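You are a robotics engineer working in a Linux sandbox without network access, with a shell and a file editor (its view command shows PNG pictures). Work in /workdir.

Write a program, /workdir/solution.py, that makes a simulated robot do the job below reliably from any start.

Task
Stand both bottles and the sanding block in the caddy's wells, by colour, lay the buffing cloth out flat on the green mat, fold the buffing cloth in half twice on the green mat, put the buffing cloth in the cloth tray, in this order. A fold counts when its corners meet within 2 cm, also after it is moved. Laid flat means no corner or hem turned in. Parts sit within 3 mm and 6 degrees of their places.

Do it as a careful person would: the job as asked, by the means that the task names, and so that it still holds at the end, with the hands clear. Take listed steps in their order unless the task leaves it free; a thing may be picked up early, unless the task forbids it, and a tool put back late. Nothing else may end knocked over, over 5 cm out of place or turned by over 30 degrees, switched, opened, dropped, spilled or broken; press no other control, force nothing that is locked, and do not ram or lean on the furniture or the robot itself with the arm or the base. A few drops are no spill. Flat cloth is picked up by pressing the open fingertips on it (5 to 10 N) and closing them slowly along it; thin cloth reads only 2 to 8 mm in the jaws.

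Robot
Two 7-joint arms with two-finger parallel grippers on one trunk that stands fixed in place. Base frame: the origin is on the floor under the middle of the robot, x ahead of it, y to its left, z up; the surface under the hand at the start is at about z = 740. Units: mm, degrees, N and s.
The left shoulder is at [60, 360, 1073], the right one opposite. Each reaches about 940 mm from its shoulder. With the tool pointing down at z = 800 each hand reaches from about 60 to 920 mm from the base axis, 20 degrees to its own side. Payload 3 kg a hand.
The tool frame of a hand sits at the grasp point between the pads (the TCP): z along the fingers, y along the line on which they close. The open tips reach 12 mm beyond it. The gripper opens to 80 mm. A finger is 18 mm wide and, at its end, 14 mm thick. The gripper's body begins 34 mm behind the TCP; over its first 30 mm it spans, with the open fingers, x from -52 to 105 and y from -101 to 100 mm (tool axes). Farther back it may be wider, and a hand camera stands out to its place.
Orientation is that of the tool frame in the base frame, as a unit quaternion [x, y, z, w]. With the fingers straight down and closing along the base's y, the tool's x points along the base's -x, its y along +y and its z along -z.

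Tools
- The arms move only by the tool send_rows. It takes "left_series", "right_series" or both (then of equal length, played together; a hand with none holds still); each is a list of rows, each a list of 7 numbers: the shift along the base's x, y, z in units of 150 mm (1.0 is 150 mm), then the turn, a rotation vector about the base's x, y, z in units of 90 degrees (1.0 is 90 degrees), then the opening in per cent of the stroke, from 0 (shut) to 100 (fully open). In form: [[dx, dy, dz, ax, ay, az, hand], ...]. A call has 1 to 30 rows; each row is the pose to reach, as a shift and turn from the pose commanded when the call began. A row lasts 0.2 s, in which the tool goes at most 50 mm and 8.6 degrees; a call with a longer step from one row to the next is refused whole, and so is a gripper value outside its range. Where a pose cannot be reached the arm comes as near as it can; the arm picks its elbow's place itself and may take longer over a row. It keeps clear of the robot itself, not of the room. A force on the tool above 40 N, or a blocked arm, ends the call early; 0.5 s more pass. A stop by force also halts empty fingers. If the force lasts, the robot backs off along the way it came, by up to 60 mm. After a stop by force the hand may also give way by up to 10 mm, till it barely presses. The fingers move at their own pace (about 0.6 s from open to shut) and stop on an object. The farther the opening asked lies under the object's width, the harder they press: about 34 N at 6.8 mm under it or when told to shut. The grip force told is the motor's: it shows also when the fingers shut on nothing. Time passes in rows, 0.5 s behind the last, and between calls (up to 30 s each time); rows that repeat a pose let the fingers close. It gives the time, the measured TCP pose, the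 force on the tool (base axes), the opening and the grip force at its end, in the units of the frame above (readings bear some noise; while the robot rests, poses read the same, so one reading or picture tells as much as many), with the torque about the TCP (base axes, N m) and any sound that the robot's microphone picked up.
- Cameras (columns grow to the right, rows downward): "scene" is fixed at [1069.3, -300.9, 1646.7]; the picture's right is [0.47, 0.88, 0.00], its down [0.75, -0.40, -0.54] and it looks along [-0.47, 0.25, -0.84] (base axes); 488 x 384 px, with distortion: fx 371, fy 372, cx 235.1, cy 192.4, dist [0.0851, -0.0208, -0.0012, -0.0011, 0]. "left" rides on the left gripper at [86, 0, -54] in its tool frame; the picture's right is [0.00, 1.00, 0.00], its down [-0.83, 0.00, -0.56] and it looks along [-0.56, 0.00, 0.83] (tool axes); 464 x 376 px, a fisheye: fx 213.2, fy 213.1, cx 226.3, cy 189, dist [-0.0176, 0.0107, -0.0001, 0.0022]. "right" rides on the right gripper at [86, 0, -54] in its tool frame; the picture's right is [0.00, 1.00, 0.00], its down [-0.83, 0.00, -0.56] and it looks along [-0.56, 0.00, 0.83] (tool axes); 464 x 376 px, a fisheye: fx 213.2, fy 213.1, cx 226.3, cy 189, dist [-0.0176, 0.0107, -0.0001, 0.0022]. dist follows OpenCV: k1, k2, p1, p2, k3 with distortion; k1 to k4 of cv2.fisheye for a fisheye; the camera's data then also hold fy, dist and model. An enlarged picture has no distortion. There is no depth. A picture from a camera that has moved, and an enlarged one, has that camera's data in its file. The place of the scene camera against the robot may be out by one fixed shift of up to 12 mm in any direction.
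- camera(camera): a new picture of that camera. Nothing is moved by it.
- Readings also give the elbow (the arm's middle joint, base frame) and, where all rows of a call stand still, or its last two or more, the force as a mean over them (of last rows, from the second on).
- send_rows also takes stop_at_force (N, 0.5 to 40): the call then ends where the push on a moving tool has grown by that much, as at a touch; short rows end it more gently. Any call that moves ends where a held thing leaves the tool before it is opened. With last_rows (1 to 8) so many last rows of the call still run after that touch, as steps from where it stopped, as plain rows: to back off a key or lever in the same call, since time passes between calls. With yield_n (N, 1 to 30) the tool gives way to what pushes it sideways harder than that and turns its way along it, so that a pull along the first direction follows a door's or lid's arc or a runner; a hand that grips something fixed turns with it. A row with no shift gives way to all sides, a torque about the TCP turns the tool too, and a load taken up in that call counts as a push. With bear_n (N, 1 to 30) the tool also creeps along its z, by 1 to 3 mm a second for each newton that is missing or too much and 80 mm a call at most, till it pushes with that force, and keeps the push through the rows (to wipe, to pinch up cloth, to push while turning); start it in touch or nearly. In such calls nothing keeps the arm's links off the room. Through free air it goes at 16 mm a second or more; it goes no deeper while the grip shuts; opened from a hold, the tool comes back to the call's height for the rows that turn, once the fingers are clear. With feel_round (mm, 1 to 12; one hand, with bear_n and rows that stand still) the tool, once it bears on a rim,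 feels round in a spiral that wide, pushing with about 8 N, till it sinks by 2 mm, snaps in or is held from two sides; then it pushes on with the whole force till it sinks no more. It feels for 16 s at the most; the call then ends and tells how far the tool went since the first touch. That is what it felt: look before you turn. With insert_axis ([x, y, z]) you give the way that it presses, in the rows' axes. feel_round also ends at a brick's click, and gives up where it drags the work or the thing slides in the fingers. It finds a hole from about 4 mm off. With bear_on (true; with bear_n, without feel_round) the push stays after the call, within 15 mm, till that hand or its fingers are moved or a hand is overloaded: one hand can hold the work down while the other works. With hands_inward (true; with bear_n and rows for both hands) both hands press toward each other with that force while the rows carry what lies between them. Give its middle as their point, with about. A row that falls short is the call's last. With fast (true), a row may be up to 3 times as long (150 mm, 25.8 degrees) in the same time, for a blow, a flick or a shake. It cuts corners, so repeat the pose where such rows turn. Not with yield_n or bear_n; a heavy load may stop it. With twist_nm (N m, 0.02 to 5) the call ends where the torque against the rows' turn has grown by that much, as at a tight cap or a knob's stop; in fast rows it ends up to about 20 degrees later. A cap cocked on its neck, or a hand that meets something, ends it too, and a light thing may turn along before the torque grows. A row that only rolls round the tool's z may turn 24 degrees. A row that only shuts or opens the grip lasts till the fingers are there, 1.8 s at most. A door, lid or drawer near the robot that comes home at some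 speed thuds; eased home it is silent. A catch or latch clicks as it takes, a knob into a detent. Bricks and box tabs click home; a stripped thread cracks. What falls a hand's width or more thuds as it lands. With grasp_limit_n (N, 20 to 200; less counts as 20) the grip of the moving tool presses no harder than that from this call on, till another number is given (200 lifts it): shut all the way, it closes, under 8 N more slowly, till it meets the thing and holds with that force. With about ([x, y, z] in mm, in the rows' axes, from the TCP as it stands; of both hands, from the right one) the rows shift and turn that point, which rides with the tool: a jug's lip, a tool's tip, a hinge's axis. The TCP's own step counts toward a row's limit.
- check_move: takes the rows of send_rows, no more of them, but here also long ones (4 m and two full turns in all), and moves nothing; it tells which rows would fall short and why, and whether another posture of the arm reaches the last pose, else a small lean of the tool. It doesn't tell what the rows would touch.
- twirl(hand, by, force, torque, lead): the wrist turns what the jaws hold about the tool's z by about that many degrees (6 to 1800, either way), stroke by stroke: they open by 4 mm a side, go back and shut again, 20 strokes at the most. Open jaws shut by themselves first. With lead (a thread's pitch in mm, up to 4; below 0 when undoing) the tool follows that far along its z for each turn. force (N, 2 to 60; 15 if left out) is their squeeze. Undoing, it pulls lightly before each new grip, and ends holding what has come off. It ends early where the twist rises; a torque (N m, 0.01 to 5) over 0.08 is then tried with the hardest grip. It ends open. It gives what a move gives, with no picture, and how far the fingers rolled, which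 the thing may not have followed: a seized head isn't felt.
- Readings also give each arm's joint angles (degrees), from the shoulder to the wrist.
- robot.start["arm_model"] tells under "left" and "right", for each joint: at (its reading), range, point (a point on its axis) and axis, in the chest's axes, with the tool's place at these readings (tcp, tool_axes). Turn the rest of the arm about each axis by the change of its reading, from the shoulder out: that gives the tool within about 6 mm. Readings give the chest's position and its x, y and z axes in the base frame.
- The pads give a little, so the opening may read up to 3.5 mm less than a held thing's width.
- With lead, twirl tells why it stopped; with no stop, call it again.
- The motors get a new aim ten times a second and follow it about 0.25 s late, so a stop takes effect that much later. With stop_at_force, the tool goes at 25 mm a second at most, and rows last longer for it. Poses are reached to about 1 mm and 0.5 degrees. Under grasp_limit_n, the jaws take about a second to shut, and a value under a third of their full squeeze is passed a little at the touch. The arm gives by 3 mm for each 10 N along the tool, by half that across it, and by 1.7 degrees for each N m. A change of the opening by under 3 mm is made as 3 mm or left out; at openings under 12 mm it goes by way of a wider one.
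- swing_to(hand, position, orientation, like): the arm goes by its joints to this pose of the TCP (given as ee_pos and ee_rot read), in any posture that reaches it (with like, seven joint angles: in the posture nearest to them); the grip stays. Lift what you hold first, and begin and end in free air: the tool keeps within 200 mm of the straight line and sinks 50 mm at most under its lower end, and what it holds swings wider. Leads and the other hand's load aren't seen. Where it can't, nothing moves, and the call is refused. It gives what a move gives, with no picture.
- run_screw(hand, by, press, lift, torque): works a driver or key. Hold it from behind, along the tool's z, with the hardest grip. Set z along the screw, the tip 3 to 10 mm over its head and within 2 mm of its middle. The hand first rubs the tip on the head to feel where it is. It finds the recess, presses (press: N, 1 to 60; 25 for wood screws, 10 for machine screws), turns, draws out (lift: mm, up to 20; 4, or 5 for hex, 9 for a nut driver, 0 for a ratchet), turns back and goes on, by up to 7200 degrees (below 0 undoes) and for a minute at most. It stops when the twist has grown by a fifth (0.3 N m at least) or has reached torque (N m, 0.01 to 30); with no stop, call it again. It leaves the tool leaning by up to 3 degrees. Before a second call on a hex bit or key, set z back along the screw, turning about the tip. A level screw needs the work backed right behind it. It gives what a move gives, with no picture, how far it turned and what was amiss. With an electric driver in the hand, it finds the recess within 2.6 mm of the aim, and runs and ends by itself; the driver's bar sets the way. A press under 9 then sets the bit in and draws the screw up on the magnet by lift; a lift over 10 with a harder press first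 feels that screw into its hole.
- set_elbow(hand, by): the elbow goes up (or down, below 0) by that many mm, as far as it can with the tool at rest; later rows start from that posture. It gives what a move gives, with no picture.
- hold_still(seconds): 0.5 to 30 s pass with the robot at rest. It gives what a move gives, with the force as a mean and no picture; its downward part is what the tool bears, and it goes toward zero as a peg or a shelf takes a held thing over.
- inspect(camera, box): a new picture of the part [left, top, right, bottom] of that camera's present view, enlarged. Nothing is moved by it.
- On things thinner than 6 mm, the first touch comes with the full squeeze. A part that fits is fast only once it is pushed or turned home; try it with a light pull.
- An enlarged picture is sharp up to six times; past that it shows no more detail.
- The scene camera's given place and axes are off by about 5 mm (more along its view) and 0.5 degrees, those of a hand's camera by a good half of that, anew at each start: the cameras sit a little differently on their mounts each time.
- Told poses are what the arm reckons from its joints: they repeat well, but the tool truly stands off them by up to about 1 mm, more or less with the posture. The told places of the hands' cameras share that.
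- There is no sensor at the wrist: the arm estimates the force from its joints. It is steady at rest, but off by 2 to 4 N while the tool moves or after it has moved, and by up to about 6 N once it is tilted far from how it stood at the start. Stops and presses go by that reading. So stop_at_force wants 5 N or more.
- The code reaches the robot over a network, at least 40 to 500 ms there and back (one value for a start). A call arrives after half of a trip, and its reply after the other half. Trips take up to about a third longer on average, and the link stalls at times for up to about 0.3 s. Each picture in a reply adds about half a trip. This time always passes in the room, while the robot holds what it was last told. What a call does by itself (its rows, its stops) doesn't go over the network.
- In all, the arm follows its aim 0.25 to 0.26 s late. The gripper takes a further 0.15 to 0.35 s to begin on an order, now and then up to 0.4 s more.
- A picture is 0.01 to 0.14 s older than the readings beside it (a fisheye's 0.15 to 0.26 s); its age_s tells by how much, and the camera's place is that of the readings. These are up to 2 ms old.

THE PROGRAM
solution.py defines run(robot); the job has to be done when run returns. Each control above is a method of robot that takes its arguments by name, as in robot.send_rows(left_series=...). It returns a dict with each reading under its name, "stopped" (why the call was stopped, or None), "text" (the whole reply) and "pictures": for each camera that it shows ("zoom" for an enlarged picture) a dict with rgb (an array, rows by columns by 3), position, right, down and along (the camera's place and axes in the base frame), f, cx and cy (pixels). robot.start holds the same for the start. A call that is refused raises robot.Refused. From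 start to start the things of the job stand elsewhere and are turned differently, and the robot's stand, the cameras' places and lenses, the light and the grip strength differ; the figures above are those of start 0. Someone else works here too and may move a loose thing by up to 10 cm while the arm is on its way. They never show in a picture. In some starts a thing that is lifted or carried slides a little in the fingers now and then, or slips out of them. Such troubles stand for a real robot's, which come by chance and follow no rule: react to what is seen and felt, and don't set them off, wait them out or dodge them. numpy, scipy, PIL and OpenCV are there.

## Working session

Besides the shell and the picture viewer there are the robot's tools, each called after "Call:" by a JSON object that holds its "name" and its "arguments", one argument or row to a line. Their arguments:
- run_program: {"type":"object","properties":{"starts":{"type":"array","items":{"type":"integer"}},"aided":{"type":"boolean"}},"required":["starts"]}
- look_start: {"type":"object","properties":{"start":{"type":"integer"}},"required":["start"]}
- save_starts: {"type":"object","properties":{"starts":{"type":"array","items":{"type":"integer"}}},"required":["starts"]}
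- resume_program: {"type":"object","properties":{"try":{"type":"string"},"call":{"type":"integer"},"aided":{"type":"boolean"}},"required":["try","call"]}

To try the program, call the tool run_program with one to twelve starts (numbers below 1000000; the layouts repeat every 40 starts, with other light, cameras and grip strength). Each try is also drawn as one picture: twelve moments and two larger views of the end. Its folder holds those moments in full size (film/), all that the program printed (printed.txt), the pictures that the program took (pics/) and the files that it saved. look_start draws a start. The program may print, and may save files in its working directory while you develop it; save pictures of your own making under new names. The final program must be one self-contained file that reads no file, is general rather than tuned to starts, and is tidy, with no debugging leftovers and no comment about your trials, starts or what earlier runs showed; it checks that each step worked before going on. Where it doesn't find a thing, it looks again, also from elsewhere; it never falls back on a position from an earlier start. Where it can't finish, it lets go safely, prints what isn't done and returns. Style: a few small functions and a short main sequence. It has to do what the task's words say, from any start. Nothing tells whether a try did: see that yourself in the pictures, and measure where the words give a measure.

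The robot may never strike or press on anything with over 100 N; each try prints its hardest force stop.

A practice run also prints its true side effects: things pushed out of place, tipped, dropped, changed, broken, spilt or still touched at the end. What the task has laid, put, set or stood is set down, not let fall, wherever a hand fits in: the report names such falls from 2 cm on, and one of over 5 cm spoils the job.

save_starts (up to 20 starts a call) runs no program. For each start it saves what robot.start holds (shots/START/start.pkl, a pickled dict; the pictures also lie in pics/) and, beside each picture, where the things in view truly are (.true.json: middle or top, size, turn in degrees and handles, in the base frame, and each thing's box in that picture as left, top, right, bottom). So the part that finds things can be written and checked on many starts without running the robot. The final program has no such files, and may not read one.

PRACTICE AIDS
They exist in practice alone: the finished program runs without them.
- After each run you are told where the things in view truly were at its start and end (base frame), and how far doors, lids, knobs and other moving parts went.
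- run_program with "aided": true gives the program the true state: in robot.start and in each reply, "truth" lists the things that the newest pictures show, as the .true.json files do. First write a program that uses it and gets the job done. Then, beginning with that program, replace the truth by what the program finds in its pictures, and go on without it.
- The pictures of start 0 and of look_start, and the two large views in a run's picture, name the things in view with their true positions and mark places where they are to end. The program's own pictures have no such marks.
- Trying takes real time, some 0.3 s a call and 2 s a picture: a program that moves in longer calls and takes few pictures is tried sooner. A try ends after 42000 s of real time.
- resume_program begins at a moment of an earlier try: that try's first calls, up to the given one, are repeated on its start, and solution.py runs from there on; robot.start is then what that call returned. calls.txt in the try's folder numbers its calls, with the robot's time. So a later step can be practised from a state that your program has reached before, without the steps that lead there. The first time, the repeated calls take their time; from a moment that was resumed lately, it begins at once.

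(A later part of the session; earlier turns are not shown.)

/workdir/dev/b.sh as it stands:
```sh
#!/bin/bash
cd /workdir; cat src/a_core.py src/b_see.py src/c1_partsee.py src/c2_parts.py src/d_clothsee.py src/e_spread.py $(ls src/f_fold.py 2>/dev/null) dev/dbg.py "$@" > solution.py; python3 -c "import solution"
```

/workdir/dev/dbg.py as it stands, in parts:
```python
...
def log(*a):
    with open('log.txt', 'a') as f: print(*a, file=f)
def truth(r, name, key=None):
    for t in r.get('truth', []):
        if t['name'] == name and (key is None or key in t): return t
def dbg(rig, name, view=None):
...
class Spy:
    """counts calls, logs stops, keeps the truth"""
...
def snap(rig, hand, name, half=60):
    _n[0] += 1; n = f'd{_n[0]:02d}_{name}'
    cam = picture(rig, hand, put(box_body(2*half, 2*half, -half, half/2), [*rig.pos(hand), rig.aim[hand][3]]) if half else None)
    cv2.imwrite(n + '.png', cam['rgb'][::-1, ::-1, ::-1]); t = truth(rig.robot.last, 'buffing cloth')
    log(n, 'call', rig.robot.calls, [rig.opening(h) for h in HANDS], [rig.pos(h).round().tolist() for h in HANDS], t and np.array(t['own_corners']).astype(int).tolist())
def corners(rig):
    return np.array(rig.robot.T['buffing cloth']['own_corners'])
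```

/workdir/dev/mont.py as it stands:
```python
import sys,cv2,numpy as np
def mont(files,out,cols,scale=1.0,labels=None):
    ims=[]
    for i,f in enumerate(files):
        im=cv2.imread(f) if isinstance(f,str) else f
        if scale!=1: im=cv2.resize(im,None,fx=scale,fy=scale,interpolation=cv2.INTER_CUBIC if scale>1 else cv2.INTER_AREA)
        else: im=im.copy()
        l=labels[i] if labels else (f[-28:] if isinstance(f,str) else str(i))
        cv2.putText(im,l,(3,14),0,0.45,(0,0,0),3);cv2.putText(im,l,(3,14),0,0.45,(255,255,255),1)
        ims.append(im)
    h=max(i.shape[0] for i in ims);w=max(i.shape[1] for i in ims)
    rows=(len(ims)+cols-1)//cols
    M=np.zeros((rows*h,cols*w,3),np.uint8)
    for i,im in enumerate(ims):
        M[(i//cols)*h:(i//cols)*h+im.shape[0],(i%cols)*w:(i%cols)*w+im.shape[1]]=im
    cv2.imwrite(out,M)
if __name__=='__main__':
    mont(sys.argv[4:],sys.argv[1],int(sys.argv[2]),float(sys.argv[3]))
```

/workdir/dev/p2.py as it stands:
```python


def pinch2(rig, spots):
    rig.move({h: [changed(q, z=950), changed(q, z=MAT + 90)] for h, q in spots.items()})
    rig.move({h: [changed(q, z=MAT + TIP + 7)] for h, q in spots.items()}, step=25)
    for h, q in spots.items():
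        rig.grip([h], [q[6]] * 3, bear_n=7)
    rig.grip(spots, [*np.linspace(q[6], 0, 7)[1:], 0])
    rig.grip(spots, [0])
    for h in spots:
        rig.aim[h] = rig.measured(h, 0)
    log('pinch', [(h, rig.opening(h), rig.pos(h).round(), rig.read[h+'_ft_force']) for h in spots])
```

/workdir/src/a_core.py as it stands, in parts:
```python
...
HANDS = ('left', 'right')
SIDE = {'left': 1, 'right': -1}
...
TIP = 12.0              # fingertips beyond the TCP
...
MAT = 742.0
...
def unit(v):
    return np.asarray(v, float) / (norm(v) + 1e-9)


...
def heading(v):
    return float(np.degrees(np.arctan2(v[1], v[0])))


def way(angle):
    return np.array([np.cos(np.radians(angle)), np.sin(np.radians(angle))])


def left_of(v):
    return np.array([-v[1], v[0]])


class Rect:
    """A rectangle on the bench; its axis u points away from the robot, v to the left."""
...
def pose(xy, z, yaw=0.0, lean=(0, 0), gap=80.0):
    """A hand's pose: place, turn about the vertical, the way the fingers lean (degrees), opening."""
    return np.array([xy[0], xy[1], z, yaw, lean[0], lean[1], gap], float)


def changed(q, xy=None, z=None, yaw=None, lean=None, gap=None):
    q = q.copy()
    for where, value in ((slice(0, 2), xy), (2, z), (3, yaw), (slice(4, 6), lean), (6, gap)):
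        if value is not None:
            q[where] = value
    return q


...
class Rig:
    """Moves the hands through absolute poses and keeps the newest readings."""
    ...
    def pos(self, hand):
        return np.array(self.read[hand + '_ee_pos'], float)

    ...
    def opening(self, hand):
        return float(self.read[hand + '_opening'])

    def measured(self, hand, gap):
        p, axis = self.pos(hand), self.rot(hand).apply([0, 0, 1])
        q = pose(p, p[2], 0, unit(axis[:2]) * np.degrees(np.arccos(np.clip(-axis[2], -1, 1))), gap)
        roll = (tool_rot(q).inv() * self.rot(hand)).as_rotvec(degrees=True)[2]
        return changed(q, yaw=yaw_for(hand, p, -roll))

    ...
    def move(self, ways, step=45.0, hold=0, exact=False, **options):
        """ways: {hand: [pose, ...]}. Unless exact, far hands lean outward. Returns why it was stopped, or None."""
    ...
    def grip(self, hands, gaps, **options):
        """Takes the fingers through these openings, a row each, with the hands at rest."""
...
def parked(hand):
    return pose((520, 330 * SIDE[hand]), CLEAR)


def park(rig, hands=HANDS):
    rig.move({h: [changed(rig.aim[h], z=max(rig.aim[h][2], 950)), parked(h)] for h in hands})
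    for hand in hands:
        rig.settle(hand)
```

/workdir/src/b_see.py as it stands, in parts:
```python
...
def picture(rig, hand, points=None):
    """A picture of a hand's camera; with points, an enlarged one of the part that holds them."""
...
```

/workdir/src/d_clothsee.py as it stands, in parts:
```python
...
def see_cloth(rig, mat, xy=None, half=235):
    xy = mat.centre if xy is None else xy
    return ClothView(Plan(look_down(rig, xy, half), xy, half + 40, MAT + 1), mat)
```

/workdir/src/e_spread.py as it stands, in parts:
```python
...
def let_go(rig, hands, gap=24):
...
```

Call:
{"name": "resume_program", "arguments": {
  "try": "021_start0",
  "call": 94,
  "aided": true
}}

```text
start 0: the program ran to its end; ended at 313 s after 38 calls; force stops 0; side effects: none; picture: runs/022_start0/film.png
truly, at the start (base frame, mm): polish bottle middle [852.0, -316.0, 790.0], turned -155.0 degrees; sealant bottle middle [525.0, -319.0, 786.0], turned 58.0 degrees; sanding block middle [676.0, -437.0, 763.0], turned -91.0 degrees; buffing cloth middle [568.0, 45.0, 763.0], its own corners [[608.0, -19.0, 743.0], [663.0, 52.0, 767.0], [519.0, 28.0, 743.0], [504.0, -41.0, 753.0]], 22% lying open; green mat top [609.0, -15.0, 742.0], turned 90.0 degrees; cloth tray top [691.0, 353.0, 744.0], turned 73.0 degrees; polishing caddy middle [680.0, -285.0, 754.0], turned -180.0 degrees; red plug middle [583.0, -530.0, 746.0], turned 90.0 degrees; right lamp cluster middle [485.0, -601.0, 804.0], turned 90.0 degrees; red plug middle [583.0, -580.0, 746.0], turned 90.0 degrees; red test lead middle [702.0, -555.0, 742.0]; cloth tray middle [691.0, 353.0, 752.0], turned 73.0 degrees; blue plug middle [583.0, -630.0, 746.0], turned 90.0 degrees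; blue plug middle [583.0, -680.0, 746.0], turned 90.0 degrees
truly, at the end (base frame, mm): polish bottle middle [852.0, -316.0, 790.0], turned -155.0 degrees; sealant bottle middle [525.0, -319.0, 786.0], turned 58.0 degrees; sanding block middle [676.0, -437.0, 763.0], turned -91.0 degrees; buffing cloth middle [679.0, 274.0, 754.0], its own corners [[654.0, 321.0, 745.0], [657.0, 103.0, 747.0], [713.0, 141.0, 743.0], [781.0, 413.0, 747.0]], 45% lying open; green mat top [609.0, -15.0, 742.0], turned 90.0 degrees; cloth tray top [691.0, 355.0, 744.0], turned 73.0 degrees; cloth tray middle [691.0, 355.0, 752.0], turned 73.0 degrees
{'name': 'cloth tray', 'top': [691.0, 353.0, 744.0], 'size': [204.0, 204.0], 'yaw': 73.0} None
real 142
```

```bash
cd /workdir && cat runs/022_start0/log.txt | cut -c1-250; tail -1 runs/022_start0/calls.txt; rm -f dev/m1.png; SC=0.65 COLS=5 python3 dev/vt.py runs/022_start0
```

```text
pinch [('left', 6.8, array([655., 126., 758.]), [-0.4, 1.8, 8.7])]
d01_pinched call 12 [6.8, 79.6] [[655.0, 126.0, 758.0], [521.0, -329.0, 1190.0]] [[725, 119, 743], [705, -168, 744], [710, -166, 747], [726, 128, 746]]
  STOP call 13 stopped in row 5 (left hand): the held thing left the tool; the commanded pose is now the measured one
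d02_top t 269.2 call 14 [0.0, 79.6] [[725, 119, 743], [705, -168, 744], [710, -166, 747], [724, 128, 747]] 0.51
d03_end call 16 [0.0, 79.6] [[638.0, -152.0, 766.0], [521.0, -329.0, 1190.0]] [[725, 119, 743], [705, -168, 744], [710, -166, 747], [724, 128, 747]]
d04_top t 283.0 call 21 [80.0, 79.6] [[725, 119, 743], [705, -168, 744], [710, -166, 747], [724, 128, 747]] 0.51
pinch [('left', 1.7, array([653., 127., 756.]), [-1.1, -1.4, 6.7])]
d05_pinched call 28 [1.7, 79.6] [[653.0, 127.0, 756.0], [520.0, -329.0, 1190.0]] [[725, 119, 743], [705, -168, 746], [718, -154, 746], [722, 140, 751]]
d06_hang call 30 [1.7, 79.6] [[651.0, 72.0, 949.0], [520.0, -329.0, 1190.0]] [[623, 98, 756], [697, -152, 747], [731, -93, 743], [722, 69, 931]]
d07_hang t 299.5 call 31 [1.7, 79.6] [[652, 122, 759], [697, -152, 747], [731, -93, 743], [722, 70, 932]] 0.34
d08_end call 34 [1.7, 79.6] [[713.0, 426.0, 765.0], [520.0, -329.0, 1190.0]] [[654, 319, 745], [657, 103, 747], [713, 141, 743], [781, 411, 749]]
d09_top t 312.4 call 38 [80.0, 79.6] [[654, 321, 745], [657, 103, 747], [713, 141, 743], [781, 413, 747]] 0.45
132 312.5 s inspect
```

View /workdir/dev/m1.png

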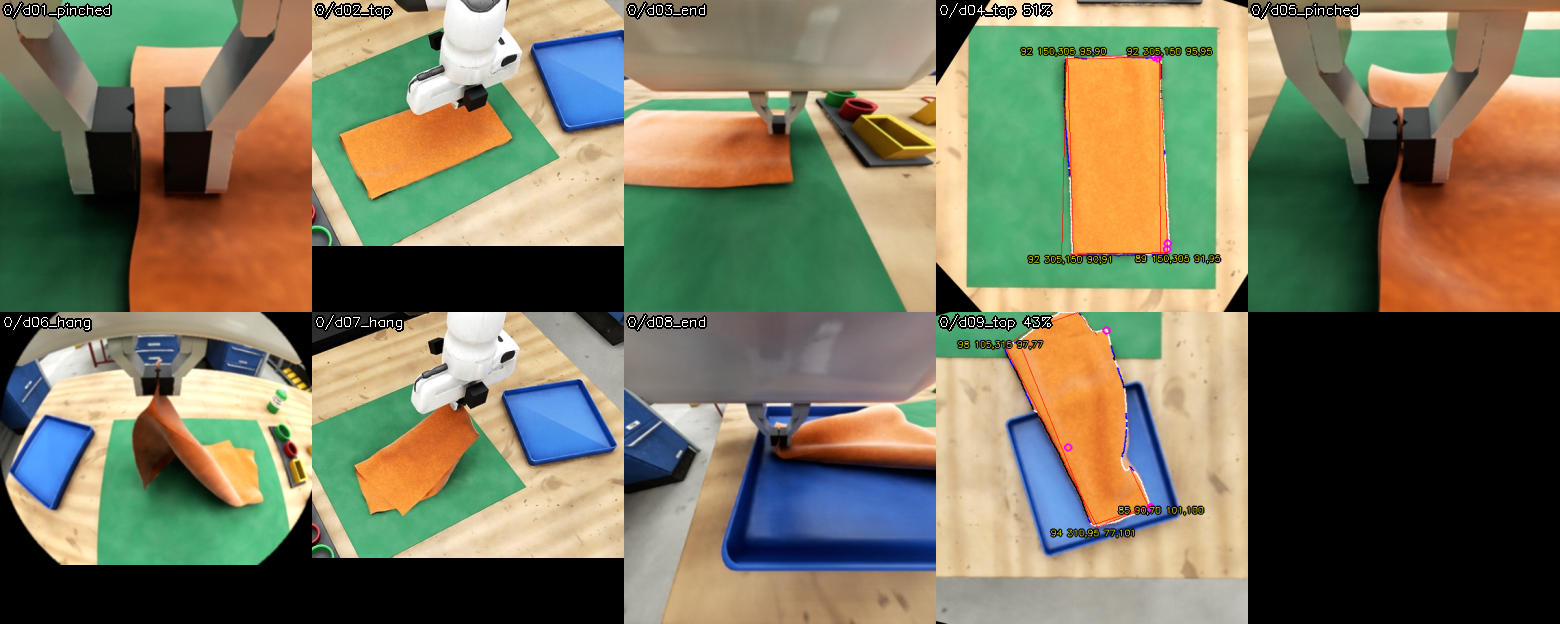

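```bash
cd /workdir && cat > dev/f6.py <<'EOF'

def run(robot):
    robot=Spy(robot); rig=Rig(robot); robot.rig=rig
    m=truth(robot.start,'green mat'); mat=Rect(m['top'],m['yaw'],m['size']); rig.mat_dbg=(mat.centre,mat.angle,mat.size)
    rig.move({h:[parked(h)] for h in HANDS})
    first=True
    for tests in TESTS:
        C=corners(rig)[:,:2]; ends={'left':(C[0]+C[3])/2,'right':(C[1]+C[2])/2}
        v=unit(ends['left']-ends['right']); u=-left_of(v); spots={}
        for h,(along,c,g,n) in zip(HANDS,tests):
            spots[h]=pose(ends[h]-(along-4)*u-SIDE[h]*(c-4)*v,MAT,heading(u),gap=g)
        rig.move({h: ([changed(q, z=950)] if first else [])+[changed(q, z=MAT + 50),changed(q, z=MAT + TIP + 9)] for h, q in spots.items()},step=40); first=False
        for h,(along,c,g,n) in zip(HANDS,tests): rig.grip([h], [g] * 3, bear_n=n)
        log('pressed',[(rig.pos(h)[2],rig.read[h+'_ft_force'][2]) for h in HANDS])
        rig.read=robot.send_rows(**{h+'_series':[[0,0,0,0,0,0,float(x/.8)] for x in [*np.linspace(q[6],0,ROWS+1)[1:],0]] for h,q in spots.items()})
        rig.grip(HANDS,[0])
        o=[rig.opening(h) for h in HANDS]
        q0={h:rig.measured(h,0) for h in HANDS}
        rig.move({h:[changed(q,xy=q[:2]-SIDE[h]*20*v,z=q[2]+35)] for h,q in q0.items()},step=15)
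        log('TEST',tests,o,[rig.opening(h) for h in HANDS])
        for h in HANDS: snap(rig,h,'lifted',45)
        rig.move({h:[changed(q,xy=q[:2],z=q[2]+8)] for h,q in q0.items()},step=20)
        rig.grip(HANDS,[40,40]); rig.move({h:[changed(q,z=q[2]+40,gap=40)] for h,q in q0.items()})
        picture(rig,'left'); log('   after',corners(rig).astype(int).tolist())
    print('real',round(time.time()-_T0))
ROWS=6
TESTS=[((12,4,30,7),(12,8,40,10)),((75,8,40,10),(65,8,40,14)),((45,14,40,8),(55,14,50,8)),((85,20,50,8),(12,20,50,8))]
EOF
dev/b.sh dev/f6.py
```

```text
(no output)
```

Call:
{"name": "resume_program", "arguments": {
  "try": "021_start0",
  "call": 94,
  "aided": true
}}

```text
start 0: the program ran to its end; ended at 328 s after 52 calls; force stops 0; side effects: none; picture: runs/023_start0/film.png
truly, at the start (base frame, mm): polish bottle middle [852.0, -316.0, 790.0], turned -155.0 degrees; sealant bottle middle [525.0, -319.0, 786.0], turned 58.0 degrees; sanding block middle [676.0, -437.0, 763.0], turned -91.0 degrees; buffing cloth middle [568.0, 45.0, 763.0], its own corners [[608.0, -19.0, 743.0], [663.0, 52.0, 767.0], [519.0, 28.0, 743.0], [504.0, -41.0, 753.0]], 22% lying open; green mat top [609.0, -15.0, 742.0], turned 90.0 degrees; cloth tray top [691.0, 353.0, 744.0], turned 73.0 degrees; polishing caddy middle [680.0, -285.0, 754.0], turned -180.0 degrees; red plug middle [583.0, -530.0, 746.0], turned 90.0 degrees; right lamp cluster middle [485.0, -601.0, 804.0], turned 90.0 degrees; red plug middle [583.0, -580.0, 746.0], turned 90.0 degrees; red test lead middle [702.0, -555.0, 742.0]; cloth tray middle [691.0, 353.0, 752.0], turned 73.0 degrees; blue plug middle [583.0, -630.0, 746.0], turned 90.0 degrees; blue plug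 middle [583.0, -680.0, 746.0], turned 90.0 degrees
truly, at the end (base frame, mm): polish bottle middle [852.0, -316.0, 790.0], turned -155.0 degrees; sealant bottle middle [525.0, -319.0, 786.0], turned 58.0 degrees; sanding block middle [676.0, -437.0, 763.0], turned -91.0 degrees; buffing cloth middle [655.0, -16.0, 745.0], its own corners [[725.0, 120.0, 743.0], [705.0, -166.0, 743.0], [722.0, -158.0, 747.0], [716.0, 129.0, 749.0]], 49% lying open; green mat top [609.0, -15.0, 742.0], turned 90.0 degrees; cloth tray top [691.0, 353.0, 744.0], turned 73.0 degrees; polishing caddy middle [680.0, -285.0, 754.0], turned -180.0 degrees; cloth tray middle [691.0, 353.0, 752.0], turned 73.0 degrees; red plug middle [583.0, -530.0, 746.0], turned 90.0 degrees; red test lead middle [702.0, -555.0, 742.0]
real 158
```

```bash
cd /workdir && cat runs/023_start0/log.txt | cut -c1-200 | grep -v "^d0[1357]"; rm -f dev/m1.png; SC=0.65 COLS=4 python3 dev/vt.py runs/023_start0
```

```text
pressed [(np.float64(756.8), 5.2), (np.float64(756.4), 11.6)]
  STOP call 10 stopped in row 3 (left hand): the held thing left the tool; the commanded pose is now the measured one
TEST ((12, 4, 30, 7), (12, 8, 40, 10)) [6.7, 8.0] [0.0, 1.7]
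d02_lifted call 12 [0.0, 1.7] [[716.0, 100.0, 789.0], [700.0, -145.0, 784.0]] [[725, 119, 743], [705, -168, 746], [710, -146, 775], [725, 121, 751]]
   after [[725, 119, 743], [706, -169, 743], [708, -177, 750], [729, 116, 750]]
pressed [(np.float64(756.1), 11.1), (np.float64(755.9), 16.8)]
  STOP call 20 stopped in row 4 (right hand): the held thing left the tool; the commanded pose is now the measured one
TEST ((75, 8, 40, 10), (65, 8, 40, 14)) [1.7, 0.0] [1.7, 0.0]
d04_lifted call 24 [1.7, 0.0] [[656.0, 94.0, 790.0], [650.0, -143.0, 791.0]] [[725, 119, 744], [706, -169, 743], [710, -174, 746], [727, 99, 785]]
   after [[726, 119, 743], [706, -169, 743], [710, -173, 745], [727, 122, 750]]
pressed [(np.float64(756.3), 4.8), (np.float64(755.9), 8.7)]
  STOP call 32 stopped in row 4 (left hand): the held thing left the tool; the commanded pose is now the measured one
TEST ((45, 14, 40, 8), (55, 14, 50, 8)) [3.0, 2.3] [2.9, 2.1]
d06_lifted call 36 [2.9, 2.1] [[683.0, 88.0, 792.0], [661.0, -134.0, 790.0]] [[725, 119, 743], [705, -170, 745], [711, -155, 773], [704, 98, 805]]
   after [[725, 119, 743], [705, -170, 744], [720, -159, 743], [722, 132, 747]]
pressed [(np.float64(756.1), 6.6), (np.float64(756.6), 7.8)]
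TEST ((85, 20, 50, 8), (12, 20, 50, 8)) [8.4, 10.8] [2.7, 10.6]
d08_lifted call 48 [2.7, 10.6] [[640.0, 93.0, 788.0], [706.0, -129.0, 787.0]] [[725, 120, 743], [706, -161, 744], [719, -134, 791], [703, 107, 774]]
   after [[725, 120, 743], [705, -166, 743], [722, -158, 747], [716, 129, 749]]
```

View /workdir/dev/m1.png

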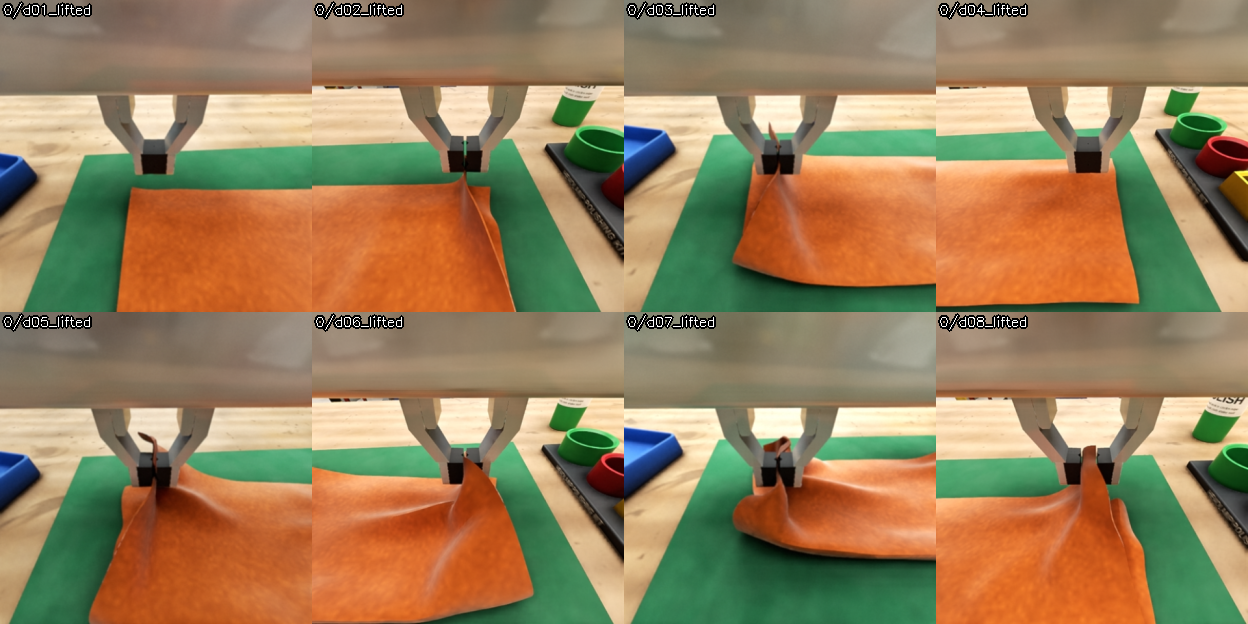

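```bash
cd /workdir && cat > dev/f6.py <<'EOF'

def run(robot):
    robot=Spy(robot); rig=Rig(robot); robot.rig=rig
    m=truth(robot.start,'green mat'); mat=Rect(m['top'],m['yaw'],m['size']); rig.mat_dbg=(mat.centre,mat.angle,mat.size)
    first=True
    for tests in TESTS:
        C=corners(rig)[:,:2]; ends={'left':(C[0]+C[3])/2,'right':(C[1]+C[2])/2}
        v=unit(ends['left']-ends['right']); u=-left_of(v); spots={}
        for h,(along,c,g,n,turn,roll,tilt) in zip(HANDS,tests):
            yaw=heading(u)+SIDE[h]*turn
            spots[h]=pose(ends[h]-along*u-SIDE[h]*c*v,MAT,yaw,-SIDE[h]*roll*v+tilt*way(yaw),gap=g)
        rig.move({h: ([changed(q, z=950)] if first else [])+[changed(q, z=MAT + 50),changed(q, z=MAT + TIP + 7)] for h, q in spots.items()},step=40); first=False
        for h,t in zip(HANDS,tests): rig.grip([h], [t[2]] * 3, bear_n=t[3])
        log('pressed',[(float(rig.pos(h)[2]),rig.read[h+'_ft_force'][2]) for h in HANDS])
        rig.read=robot.send_rows(**{h+'_series':[[0,0,0,0,0,0,float(x/.8)] for x in [*np.linspace(q[6],0,ROWS+1)[1:],0]] for h,q in spots.items()})
        rig.grip(HANDS,[0])
        o=[rig.opening(h) for h in HANDS]
        q0={h:rig.measured(h,0) for h in HANDS}
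        for _ in range(2):
            if not rig.move({h:[changed(q,xy=q[:2]-SIDE[h]*10*v-10*u,z=q[2]+30)] for h,q in q0.items()},step=15): break
        log('TEST',tests,o,[rig.opening(h) for h in HANDS])
        for h in HANDS: snap(rig,h,'lifted',40)
        rig.move({h:[changed(q,xy=q[:2],z=q[2]+8)] for h,q in q0.items()},step=20)
        rig.grip(HANDS,[50,50]); rig.move({h:[changed(q,z=q[2]+40,gap=50)] for h,q in q0.items()})
        picture(rig,'left'); log('   after',corners(rig).astype(int).tolist())
    print('real',round(time.time()-_T0))
ROWS=8
TESTS=[((14,14,56,8,45,0,0),(19,19,70,8,45,0,0)),((60,16,60,8,0,3,0),(60,22,70,10,0,2.5,0)),((10,10,50,8,45,0,0),(15,15,64,8,45,0,-35))]
EOF
dev/b.sh dev/f6.py
```

```text
(no output)
```

Call:
{"name": "resume_program", "arguments": {
  "try": "021_start0",
  "call": 94,
  "aided": true
}}

```text
start 0: the program ran to its end; ended at 303 s after 39 calls; force stops 0; side effects: none; picture: runs/024_start0/film.png
truly, at the start (base frame, mm): polish bottle middle [852.0, -316.0, 790.0], turned -155.0 degrees; sealant bottle middle [525.0, -319.0, 786.0], turned 58.0 degrees; sanding block middle [676.0, -437.0, 763.0], turned -91.0 degrees; buffing cloth middle [568.0, 45.0, 763.0], its own corners [[608.0, -19.0, 743.0], [663.0, 52.0, 767.0], [519.0, 28.0, 743.0], [504.0, -41.0, 753.0]], 22% lying open; green mat top [609.0, -15.0, 742.0], turned 90.0 degrees; cloth tray top [691.0, 353.0, 744.0], turned 73.0 degrees; polishing caddy middle [680.0, -285.0, 754.0], turned -180.0 degrees; red plug middle [583.0, -530.0, 746.0], turned 90.0 degrees; right lamp cluster middle [485.0, -601.0, 804.0], turned 90.0 degrees; red plug middle [583.0, -580.0, 746.0], turned 90.0 degrees; red test lead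 middle [702.0, -555.0, 742.0]; cloth tray middle [691.0, 353.0, 752.0], turned 73.0 degrees; blue plug middle [583.0, -630.0, 746.0], turned 90.0 degrees; blue plug middle [583.0, -680.0, 746.0], turned 90.0 degrees
truly, at the end (base frame, mm): polish bottle middle [852.0, -316.0, 790.0], turned -155.0 degrees; sealant bottle middle [525.0, -319.0, 786.0], turned 58.0 degrees; sanding block middle [676.0, -437.0, 763.0], turned -91.0 degrees; buffing cloth middle [648.0, -24.0, 747.0], its own corners [[726.0, 115.0, 743.0], [689.0, -167.0, 743.0], [711.0, -160.0, 751.0], [726.0, 115.0, 753.0]], 45% lying open; green mat top [609.0, -15.0, 742.0], turned 90.0 degrees; cloth tray top [691.0, 353.0, 744.0], turned 73.0 degrees; polishing caddy middle [680.0, -285.0, 754.0], turned -180.0 degrees; cloth tray middle [691.0, 353.0, 752.0], turned 73.0 degrees; red plug middle [583.0, -530.0, 746.0], turned 90.0 degrees; red test lead middle [702.0, -555.0, 742.0]; red plug middle [583.0, -580.0, 746.0], turned 90.0 degrees
real 124
```

```bash
cd /workdir && cat runs/024_start0/log.txt | cut -c1-200 | grep -v "^d0[1357]"; rm -f dev/m1.png; SC=0.65 COLS=4 python3 dev/vt.py runs/024_start0
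```

```text
pressed [(756.5, 6.6), (756.4, 10.6)]
  STOP call 7 stopped in row 4 (right hand): the held thing left the tool; the commanded pose is now the measured one
TEST ((14, 14, 56, 8, 45, 0, 0), (19, 19, 70, 8, 45, 0, 0)) [0.0, 2.7] [0.0, 2.7]
d02_lifted call 11 [0.0, 2.7] [[700.0, 98.0, 786.0], [682.0, -138.0, 786.0]] [[725, 119, 743], [704, -170, 747], [699, -155, 792], [732, 113, 743]]
   after [[725, 119, 743], [704, -170, 746], [704, -173, 763], [732, 113, 743]]
pressed [(756.0, 7.2), (755.7, 12.9)]
  STOP call 19 stopped in row 6 (left hand): the held thing left the tool; the commanded pose is now the measured one
TEST ((60, 16, 60, 8, 0, 3, 0), (60, 22, 70, 10, 0, 2.5, 0)) [3.0, 3.6] [2.9, 3.6]
d04_lifted call 23 [2.9, 3.6] [[658.0, 95.0, 785.0], [639.0, -129.0, 785.0]] [[703, 109, 783], [684, -163, 766], [705, -114, 808], [720, 98, 781]]
   after [[717, 120, 743], [702, -172, 743], [710, -167, 776], [731, 108, 744]]
pressed [(756.0, 7.7), (757.4, 4.7)]
TEST ((10, 10, 50, 8, 45, 0, 0), (15, 15, 64, 8, 45, 0, -35)) [1.9, 3.2] [1.7, 3.2]
d06_lifted call 35 [1.7, 3.2] [[702.0, 95.0, 782.0], [679.0, -139.0, 784.0]] [[723, 118, 743], [683, -154, 770], [692, -154, 780], [711, 103, 780]]
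   after [[726, 115, 743], [689, -167, 743], [711, -160, 751], [726, 115, 753]]
```

View /workdir/dev/m1.png

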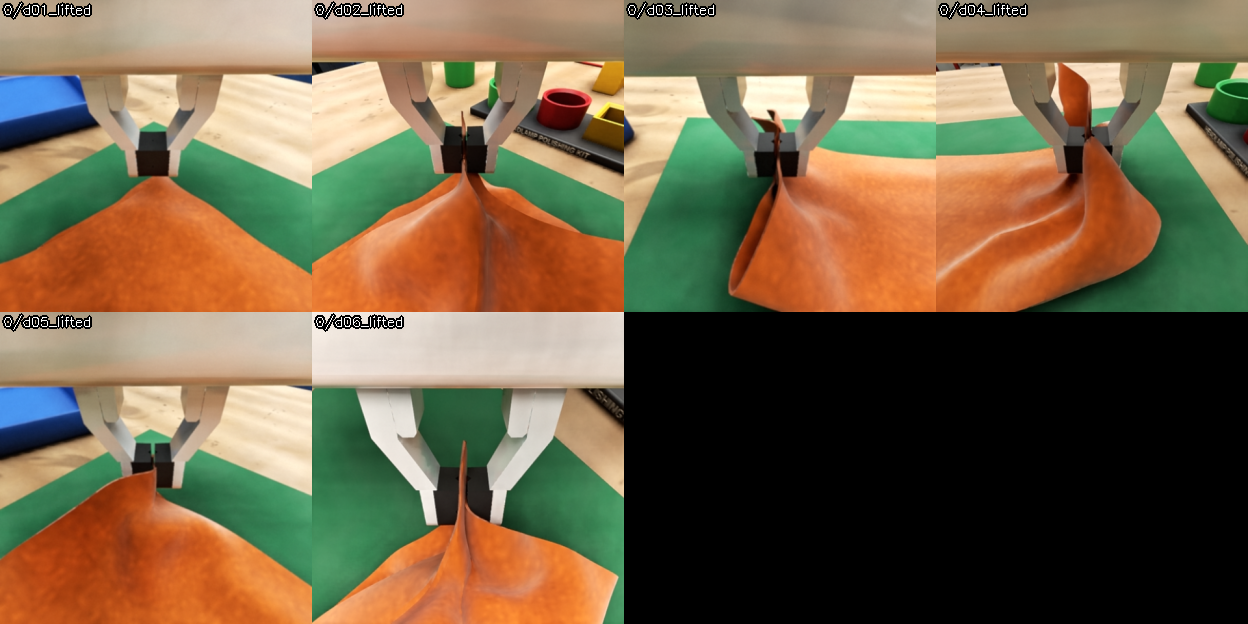

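```bash
cd /workdir && cat > dev/f6.py <<'EOF'

def run(robot):
    robot=Spy(robot); rig=Rig(robot); robot.rig=rig
    m=truth(robot.start,'green mat'); mat=Rect(m['top'],m['yaw'],m['size']); rig.mat_dbg=(mat.centre,mat.angle,mat.size)
    sp={h:pose((500,140*SIDE[h]),MAT,gap=g) for h,g in zip(HANDS,(60,20))}
    rig.move({h:[changed(q,z=950),changed(q,z=MAT+19)] for h,q in sp.items()})
    for h in HANDS: rig.grip([h],[sp[h][6]]*3,bear_n=8)
    log('bare',[(float(rig.pos(h)[2]),rig.read[h+'_ft_force'][2]) for h in HANDS])
    rig.move({h:[changed(q,z=MAT+50)] for h,q in sp.items()})
    for tests in TESTS:
        C=corners(rig)[:,:2]; ends={'left':C[0],'right':C[1]}
        v=unit(ends['left']-ends['right']); u=-left_of(v); spots={}; W={}
        for h,(edge,along,L,g,roll,follow) in zip(HANDS,tests):
            w,side=(-SIDE[h]*v,-u) if edge=='short' else (-u,-SIDE[h]*v)
            yaw=heading(u) if edge=='short' else heading(u)-90*SIDE[h]; W[h]=w*follow*g/2
            spots[h]=pose(ends[h]+along*side+L*w-W[h],MAT,yaw,roll*w,gap=g)
        rig.move({h: [changed(q, z=MAT + 50),changed(q, z=MAT + TIP + 7)] for h, q in spots.items()},step=40)
        for h,t in zip(HANDS,tests): rig.grip([h], [t[3]] * 3, bear_n=8)
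        log('pressed',[(float(rig.pos(h)[2]),rig.read[h+'_ft_force'][2]) for h in HANDS])
        rig.read=robot.send_rows(**{h+'_series':[[*(t*W[h]/150).tolist(),0,0,0,0,float(q[6]*(1-t)/.8)] for t in [*np.linspace(0,1,ROWS+1)[1:],1]] for h,q in spots.items()})
        rig.grip(HANDS,[0])
        o=[rig.opening(h) for h in HANDS]
        q0={h:rig.measured(h,0) for h in HANDS}
        for _ in range(2):
            if not rig.move({h:[changed(q,z=q[2]+15)] for h,q in q0.items()},step=15): break
        log('TEST',tests,o,[rig.opening(h) for h in HANDS])
        for h in HANDS: snap(rig,h,'lifted',30)
        rig.move({h:[changed(q,xy=q[:2],z=q[2]+8)] for h,q in q0.items()},step=20)
        rig.grip(HANDS,[50,50]); rig.move({h:[changed(q,z=q[2]+40,gap=50)] for h,q in q0.items()})
        picture(rig,'left'); log('   after',corners(rig).astype(int).tolist())
    print('real',round(time.time()-_T0))
ROWS=8
TESTS=[(('short',40,18,34,3,1),('short',40,18,34,0,1)),(('long',30,16,58,3,0),('long',30,16,58,0,0)),(('short',20,16,32,6,1),('short',20,12,50,4,0))]
EOF
dev/b.sh dev/f6.py
```

```text
(no output)
```

Call:
{"name": "resume_program", "arguments": {
  "try": "021_start0",
  "call": 94,
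  "aided": true
}}

```text
start 0: the program ran to its end; ended at 304 s after 44 calls; force stops 0; side effects: none; picture: runs/025_start0/film.png
truly, at the start (base frame, mm): polish bottle middle [852.0, -316.0, 790.0], turned -155.0 degrees; sealant bottle middle [525.0, -319.0, 786.0], turned 58.0 degrees; sanding block middle [676.0, -437.0, 763.0], turned -91.0 degrees; buffing cloth middle [568.0, 45.0, 763.0], its own corners [[608.0, -19.0, 743.0], [663.0, 52.0, 767.0], [519.0, 28.0, 743.0], [504.0, -41.0, 753.0]], 22% lying open; green mat top [609.0, -15.0, 742.0], turned 90.0 degrees; cloth tray top [691.0, 353.0, 744.0], turned 73.0 degrees; polishing caddy middle [680.0, -285.0, 754.0], turned -180.0 degrees; red plug middle [583.0, -530.0, 746.0], turned 90.0 degrees; right lamp cluster middle [485.0, -601.0, 804.0], turned 90.0 degrees; red plug middle [583.0, -580.0, 746.0], turned 90.0 degrees; red test lead middle [702.0, -555.0, 742.0]; cloth tray middle [691.0, 353.0, 752.0], turned 73.0 degrees; blue plug middle [583.0, -630.0, 746.0], turned 90.0 degrees; blue plug middle [583.0, -680.0, 746.0], turned 90.0 degrees
truly, at the end (base frame, mm): polish bottle middle [852.0, -316.0, 790.0], turned -155.0 degrees; sealant bottle middle [525.0, -319.0, 786.0], turned 58.0 degrees; sanding block middle [676.0, -437.0, 763.0], turned -91.0 degrees; buffing cloth middle [658.0, -26.0, 746.0], its own corners [[726.0, 117.0, 748.0], [711.0, -160.0, 747.0], [727.0, -175.0, 747.0], [733.0, 93.0, 747.0]], 49% lying open; green mat top [609.0, -15.0, 742.0], turned 90.0 degrees; cloth tray top [691.0, 353.0, 744.0], turned 73.0 degrees; polishing caddy middle [680.0, -285.0, 754.0], turned -180.0 degrees; cloth tray middle [691.0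, 353.0, 752.0], turned 73.0 degrees; red plug middle [583.0, -530.0, 746.0], turned 90.0 degrees; red test lead middle [702.0, -555.0, 742.0]; red plug middle [583.0, -580.0, 746.0], turned 90.0 degrees
real 107
```

```bash
cd /workdir && cat runs/025_start0/log.txt | cut -c1-200 | grep -v "^d0[1357]"; rm -f dev/m1.png; SC=0.55 COLS=6 python3 dev/vt.py runs/025_start0
```

```text
bare [(754.4, 6.1), (754.4, 9.9)]
pressed [(755.7, 5.6), (756.2, 11.3)]
  STOP call 13 stopped in row 2 (right hand): the held thing left the tool; the commanded pose is now the measured one
TEST (('short', 40, 18, 34, 3, 1), ('short', 40, 18, 34, 0, 1)) [6.1, 0.0] [1.7, 0.0]
d02_lifted call 16 [1.7, 0.0] [[685.0, 104.0, 773.0], [668.0, -147.0, 772.0]] [[725, 119, 743], [706, -168, 745], [709, -167, 746], [722, 109, 762]]
   after [[725, 119, 743], [706, -168, 745], [709, -167, 746], [728, 91, 745]]
pressed [(756.4, 6.2), (756.0, 8.1)]
  STOP call 24 stopped in row 4 (right hand): the held thing left the tool; the commanded pose is now the measured one
TEST (('long', 30, 16, 58, 3, 0), ('long', 30, 16, 58, 0, 0)) [2.5, 3.2] [2.5, 3.0]
d04_lifted call 28 [2.5, 3.0] [[707.0, 89.0, 770.0], [692.0, -136.0, 771.0]] [[705, 107, 775], [692, -149, 774], [691, -156, 778], [707, 92, 764]]
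   after [[726, 122, 749], [710, -165, 752], [711, -161, 763], [732, 94, 747]]
pressed [(757.1, 8.6), (756.8, 7.9)]
TEST (('short', 20, 16, 32, 6, 1), ('short', 20, 12, 50, 4, 0)) [0.0, 6.8] [0.0, 2.5]
d06_lifted call 40 [0.0, 2.5] [[705.0, 106.0, 768.0], [691.0, -152.0, 767.0]] [[726, 116, 748], [707, -159, 752], [724, -168, 760], [733, 93, 747]]
   after [[726, 117, 748], [711, -160, 747], [727, -175, 747], [733, 93, 747]]
```

View /workdir/dev/m1.png

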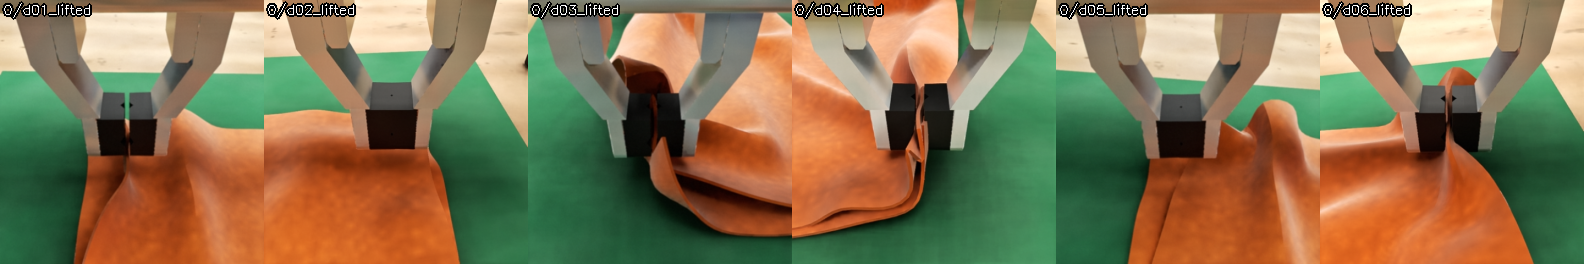

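```bash
cd /workdir && sed -i 's/np.linspace(q\[6\], 0, 7)/np.linspace(q[6], 0, 4 + int(q[6] \/ 10))/' dev/p2.py && cat > dev/f7.py <<'EOF'

def run(robot):
    robot=Spy(robot); rig=Rig(robot); robot.rig=rig
    m=truth(robot.start,'green mat'); mat=Rect(m['top'],m['yaw'],m['size']); rig.mat_dbg=(mat.centre,mat.angle,mat.size)
    C=corners(rig)[:,:2]; src=(C[0]+C[3])/2; dst=(C[1]+C[2])/2
    h='left'; rig.move({'right':[parked('right')]})
    f=unit(dst-src); n=left_of(f); d0=unit(n-f); d1=unit(n+f)
    p=src-DEPTH*d0; y0=heading(d0)
    pinch2(rig,{h:pose(p,MAT,y0,T0*d0,gap=80)})
    snap(rig,h,'pinched',30)
    goal=dst-DEPTH*d1
    def st(s):
        yaw=y0+90*s
        return pose(p+(goal-p)*s, MAT+16+14*s+H*(1-abs(2*s-1)**2), yaw, (T0+(T1-T0)*min(1,2*s))*way(yaw), gap=0)
    rig.move({h:[st(t) for t in np.linspace(0,.5,8)[1:]]},step=30)
    dbg(rig,'top')
    rig.move({h:[st(t) for t in np.linspace(.5,1,10)[1:]]},step=30)
    snap(rig,h,'end',50)
    let_go(rig,[h],70)
    v=see_cloth(rig,mat); dbg(rig,'top',v)
    print('real',round(time.time()-_T0))
DEPTH,T0,T1,H=20,-30,20,70
EOF
dev/b.sh dev/p2.py dev/f7.py; cat > dev/s.sh <<'EOF'
#!/bin/bash
cd /workdir; d=$(ls -d runs/* | tail -1); cut -c1-${W:-200} $d/log.txt | grep -v '^settle'; echo $d; tail -1 $d/calls.txt; rm -f dev/m1.png; SC=${1:-0.65} COLS=${2:-4} python3 dev/vt.py $d
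EOF
chmod +x dev/s.sh
```

```text
(no output)
```

Call:
{"name": "resume_program", "arguments": {
  "try": "021_start0",
  "call": 94,
  "aided": true
}}

```text
start 0: the program ran to its end; ended at 284 s after 20 calls; force stops 0; side effects: none; picture: runs/026_start0/film.png
truly, at the start (base frame, mm): polish bottle middle [852.0, -316.0, 790.0], turned -155.0 degrees; sealant bottle middle [525.0, -319.0, 786.0], turned 58.0 degrees; sanding block middle [676.0, -437.0, 763.0], turned -91.0 degrees; buffing cloth middle [568.0, 45.0, 763.0], its own corners [[608.0, -19.0, 743.0], [663.0, 52.0, 767.0], [519.0, 28.0, 743.0], [504.0, -41.0, 753.0]], 22% lying open; green mat top [609.0, -15.0, 742.0], turned 90.0 degrees; cloth tray top [691.0, 353.0, 744.0], turned 73.0 degrees; polishing caddy middle [680.0, -285.0, 754.0], turned -180.0 degrees; red plug middle [583.0, -530.0, 746.0], turned 90.0 degrees; right lamp cluster middle [485.0, -601.0, 804.0], turned 90.0 degrees; red plug middle [583.0, -580.0, 746.0], turned 90.0 degrees; red test lead middle [702.0, -555.0, 742.0]; cloth tray middle [691.0, 353.0, 752.0], turned 73.0 degrees; blue plug middle [583.0, -630.0, 746.0], turned 90.0 degrees; blue plug middle [583.0, -680.0, 746.0], turned 90.0 degrees
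truly, at the end (base frame, mm): polish bottle middle [852.0, -316.0, 790.0], turned -155.0 degrees; sealant bottle middle [525.0, -319.0, 786.0], turned 58.0 degrees; sanding block middle [676.0, -437.0, 763.0], turned -91.0 degrees; buffing cloth middle [660.0, -68.0, 750.0], its own corners [[753.0, -99.0, 760.0], [708.0, -165.0, 743.0], [714.0, -164.0, 744.0], [741.0, -105.0, 779.0]], 30% lying open; green mat top [609.0, -15.0, 742.0], turned 90.0 degrees; cloth tray top [691.0, 353.0, 744.0], turned 73.0 degrees
real 63
```

```bash
/workdir/dev/s.sh 0.8
```

```text
  STOP call 8 stopped in row 9 (left hand): the held thing left the tool; the commanded pose is now the measured one
pinch [('left', 4.9, array([707., 106., 757.]), [-0.2, 0.0, -0.3])]
d01_pinched call 10 [4.9, 79.6] [[707.0, 106.0, 757.0], [521.0, -330.0, 1190.0]] [[717, 114, 757], [708, -165, 743], [714, -164, 744], [718, 114, 764]]
d02_top t 270.1 call 12 [3.0, 79.6] [[703, -16, 844], [708, -165, 743], [714, -164, 744], [702, -19, 849]] 0.33
  call 13 left hand out of reach, approached as far as the arm can: row 8 (row 8: joint 2, 7 at its end (1 is at the shoulder); short by 5.0 mm and 2.0 degrees)
d03_end call 14 [2.9, 79.6] [[698.0, -67.0, 829.0], [521.0, -329.0, 1190.0]] [[696, -58, 838], [708, -165, 743], [714, -164, 744], [696, -61, 843]]
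  call 16 left hand out of reach, approached as far as the arm can: row 1 (row 1: joint 2, 7 at its end (1 is at the shoulder); short by 14.0 mm and 5.0 degrees)
  call 17 left hand out of reach, approached as far as the arm can: row 1 (row 1: joint 2, 7 at its end (1 is at the shoulder); short by 21.0 mm and 5.0 degrees)
d04_top t 283.8 call 20 [70.3, 79.6] [[753, -99, 760], [708, -165, 743], [714, -164, 744], [741, -105, 779]] 0.3
runs/026_start0
114 284.0 s inspect
```

View /workdir/dev/m1.png

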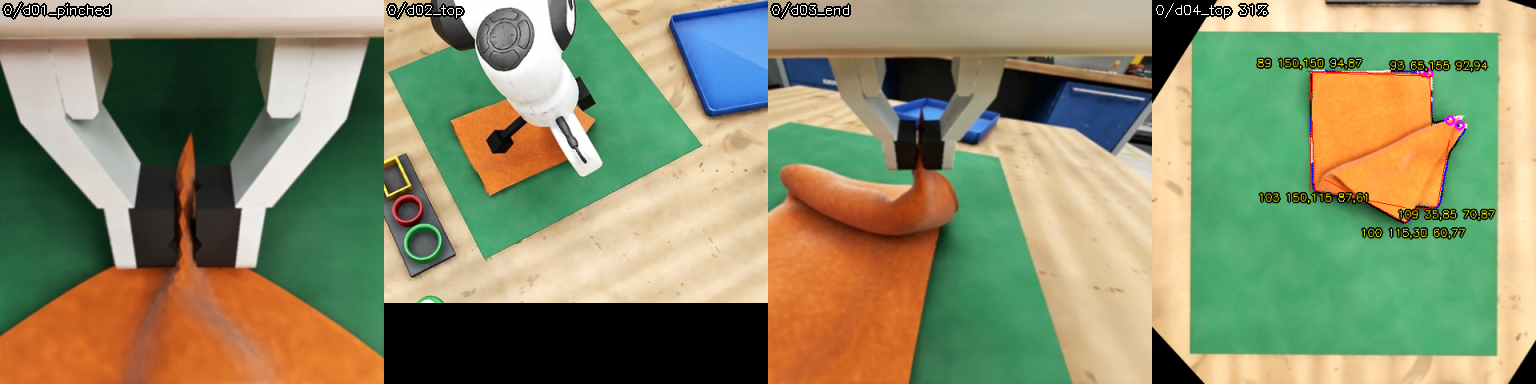

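```bash
cd /workdir && cat > dev/f7.py <<'EOF'

def run(robot):
    robot=Spy(robot); rig=Rig(robot); robot.rig=rig
    m=truth(robot.start,'green mat'); mat=Rect(m['top'],m['yaw'],m['size']); rig.mat_dbg=(mat.centre,mat.angle,mat.size)
    C=corners(rig)[:,:2]; src=C[0]; dst=C[1]; log(C.tolist())
    h='left'; o='right'
    f=unit(dst-src); n=left_of(f); y0=heading(n)
    p=src-ALONG*n+CC*f
    if HOLD:
        q=pose(dst-ALONG*n-30*f,MAT,y0+90,gap=40)
        rig.move({o:[changed(q,z=950),changed(q,z=MAT+20)]}); rig.grip([o],[40]*3,bear_n=12)
    else: rig.move({o:[parked(o)]})
    pinch2(rig,{h:pose(p,MAT,y0,ROLL*f,gap=G)})
    snap(rig,h,'pinched',30)
    if HOLD: park(rig,[o])
    goal=dst-ALONG*n-10*f
    def st(s): return pose(p+(goal-p)*s, MAT+14+10*s+112*(1-abs(2*s-1)**1.4), y0, gap=0)
    rig.move({h:[st(t) for t in np.linspace(0,.5,8)[1:]]},step=30)
    snap(rig,h,'top',70)
    rig.move({h:[st(t) for t in np.linspace(.5,1,10)[1:]]},step=30)
    snap(rig,h,'end',50)
    let_go(rig,[h],40)
    v=see_cloth(rig,mat); dbg(rig,'top',v)
    print('real',round(time.time()-_T0))
ALONG,CC,G,ROLL,HOLD=62,17,56,3,1
EOF
dev/b.sh dev/p2.py dev/f7.py
```

```text
(no output)
```

Call:
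{"name": "resume_program", "arguments": {
  "try": "021_start0",
  "call": 94,
  "aided": true
}}

```text
start 0: the program ran to its end; ended at 289 s after 21 calls; force stops 0; side effects: none; picture: runs/027_start0/film.png
truly, at the start (base frame, mm): polish bottle middle [852.0, -316.0, 790.0], turned -155.0 degrees; sealant bottle middle [525.0, -319.0, 786.0], turned 58.0 degrees; sanding block middle [676.0, -437.0, 763.0], turned -91.0 degrees; buffing cloth middle [568.0, 45.0, 763.0], its own corners [[608.0, -19.0, 743.0], [663.0, 52.0, 767.0], [519.0, 28.0, 743.0], [504.0, -41.0, 753.0]], 22% lying open; green mat top [609.0, -15.0, 742.0], turned 90.0 degrees; cloth tray top [691.0, 353.0, 744.0], turned 73.0 degrees; polishing caddy middle [680.0, -285.0, 754.0], turned -180.0 degrees; red plug middle [583.0, -530.0, 746.0], turned 90.0 degrees; right lamp cluster middle [485.0, -601.0, 804.0], turned 90.0 degrees; red plug middle [583.0, -580.0, 746.0], turned 90.0 degrees; red test lead middle [702.0, -555.0, 742.0]; cloth tray middle [691.0, 353.0, 752.0], turned 73.0 degrees; blue plug middle [583.0, -630.0, 746.0], turned 90.0 degrees; blue plug middle [583.0, -680.0, 746.0], turned 90.0 degrees
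truly, at the end (base frame, mm): polish bottle middle [852.0, -316.0, 790.0], turned -155.0 degrees; sealant bottle middle [525.0, -319.0, 786.0], turned 58.0 degrees; sanding block middle [676.0, -437.0, 763.0], turned -91.0 degrees; buffing cloth middle [653.0, -81.0, 750.0], its own corners [[751.0, -1.0, 743.0], [706.0, -168.0, 744.0], [710.0, -169.0, 745.0], [689.0, -181.0, 765.0]], 31% lying open; green mat top [609.0, -15.0, 742.0], turned 90.0 degrees; cloth tray top [691.0, 353.0, 744.0], turned 73.0 degrees
real 110
```

```bash
cd /workdir; sed -i 's/=62,17,56,3,1/=62,17,56,3,0/' dev/f7.py; dev/b.sh dev/p2.py dev/f7.py
```

```text
(no output)
```

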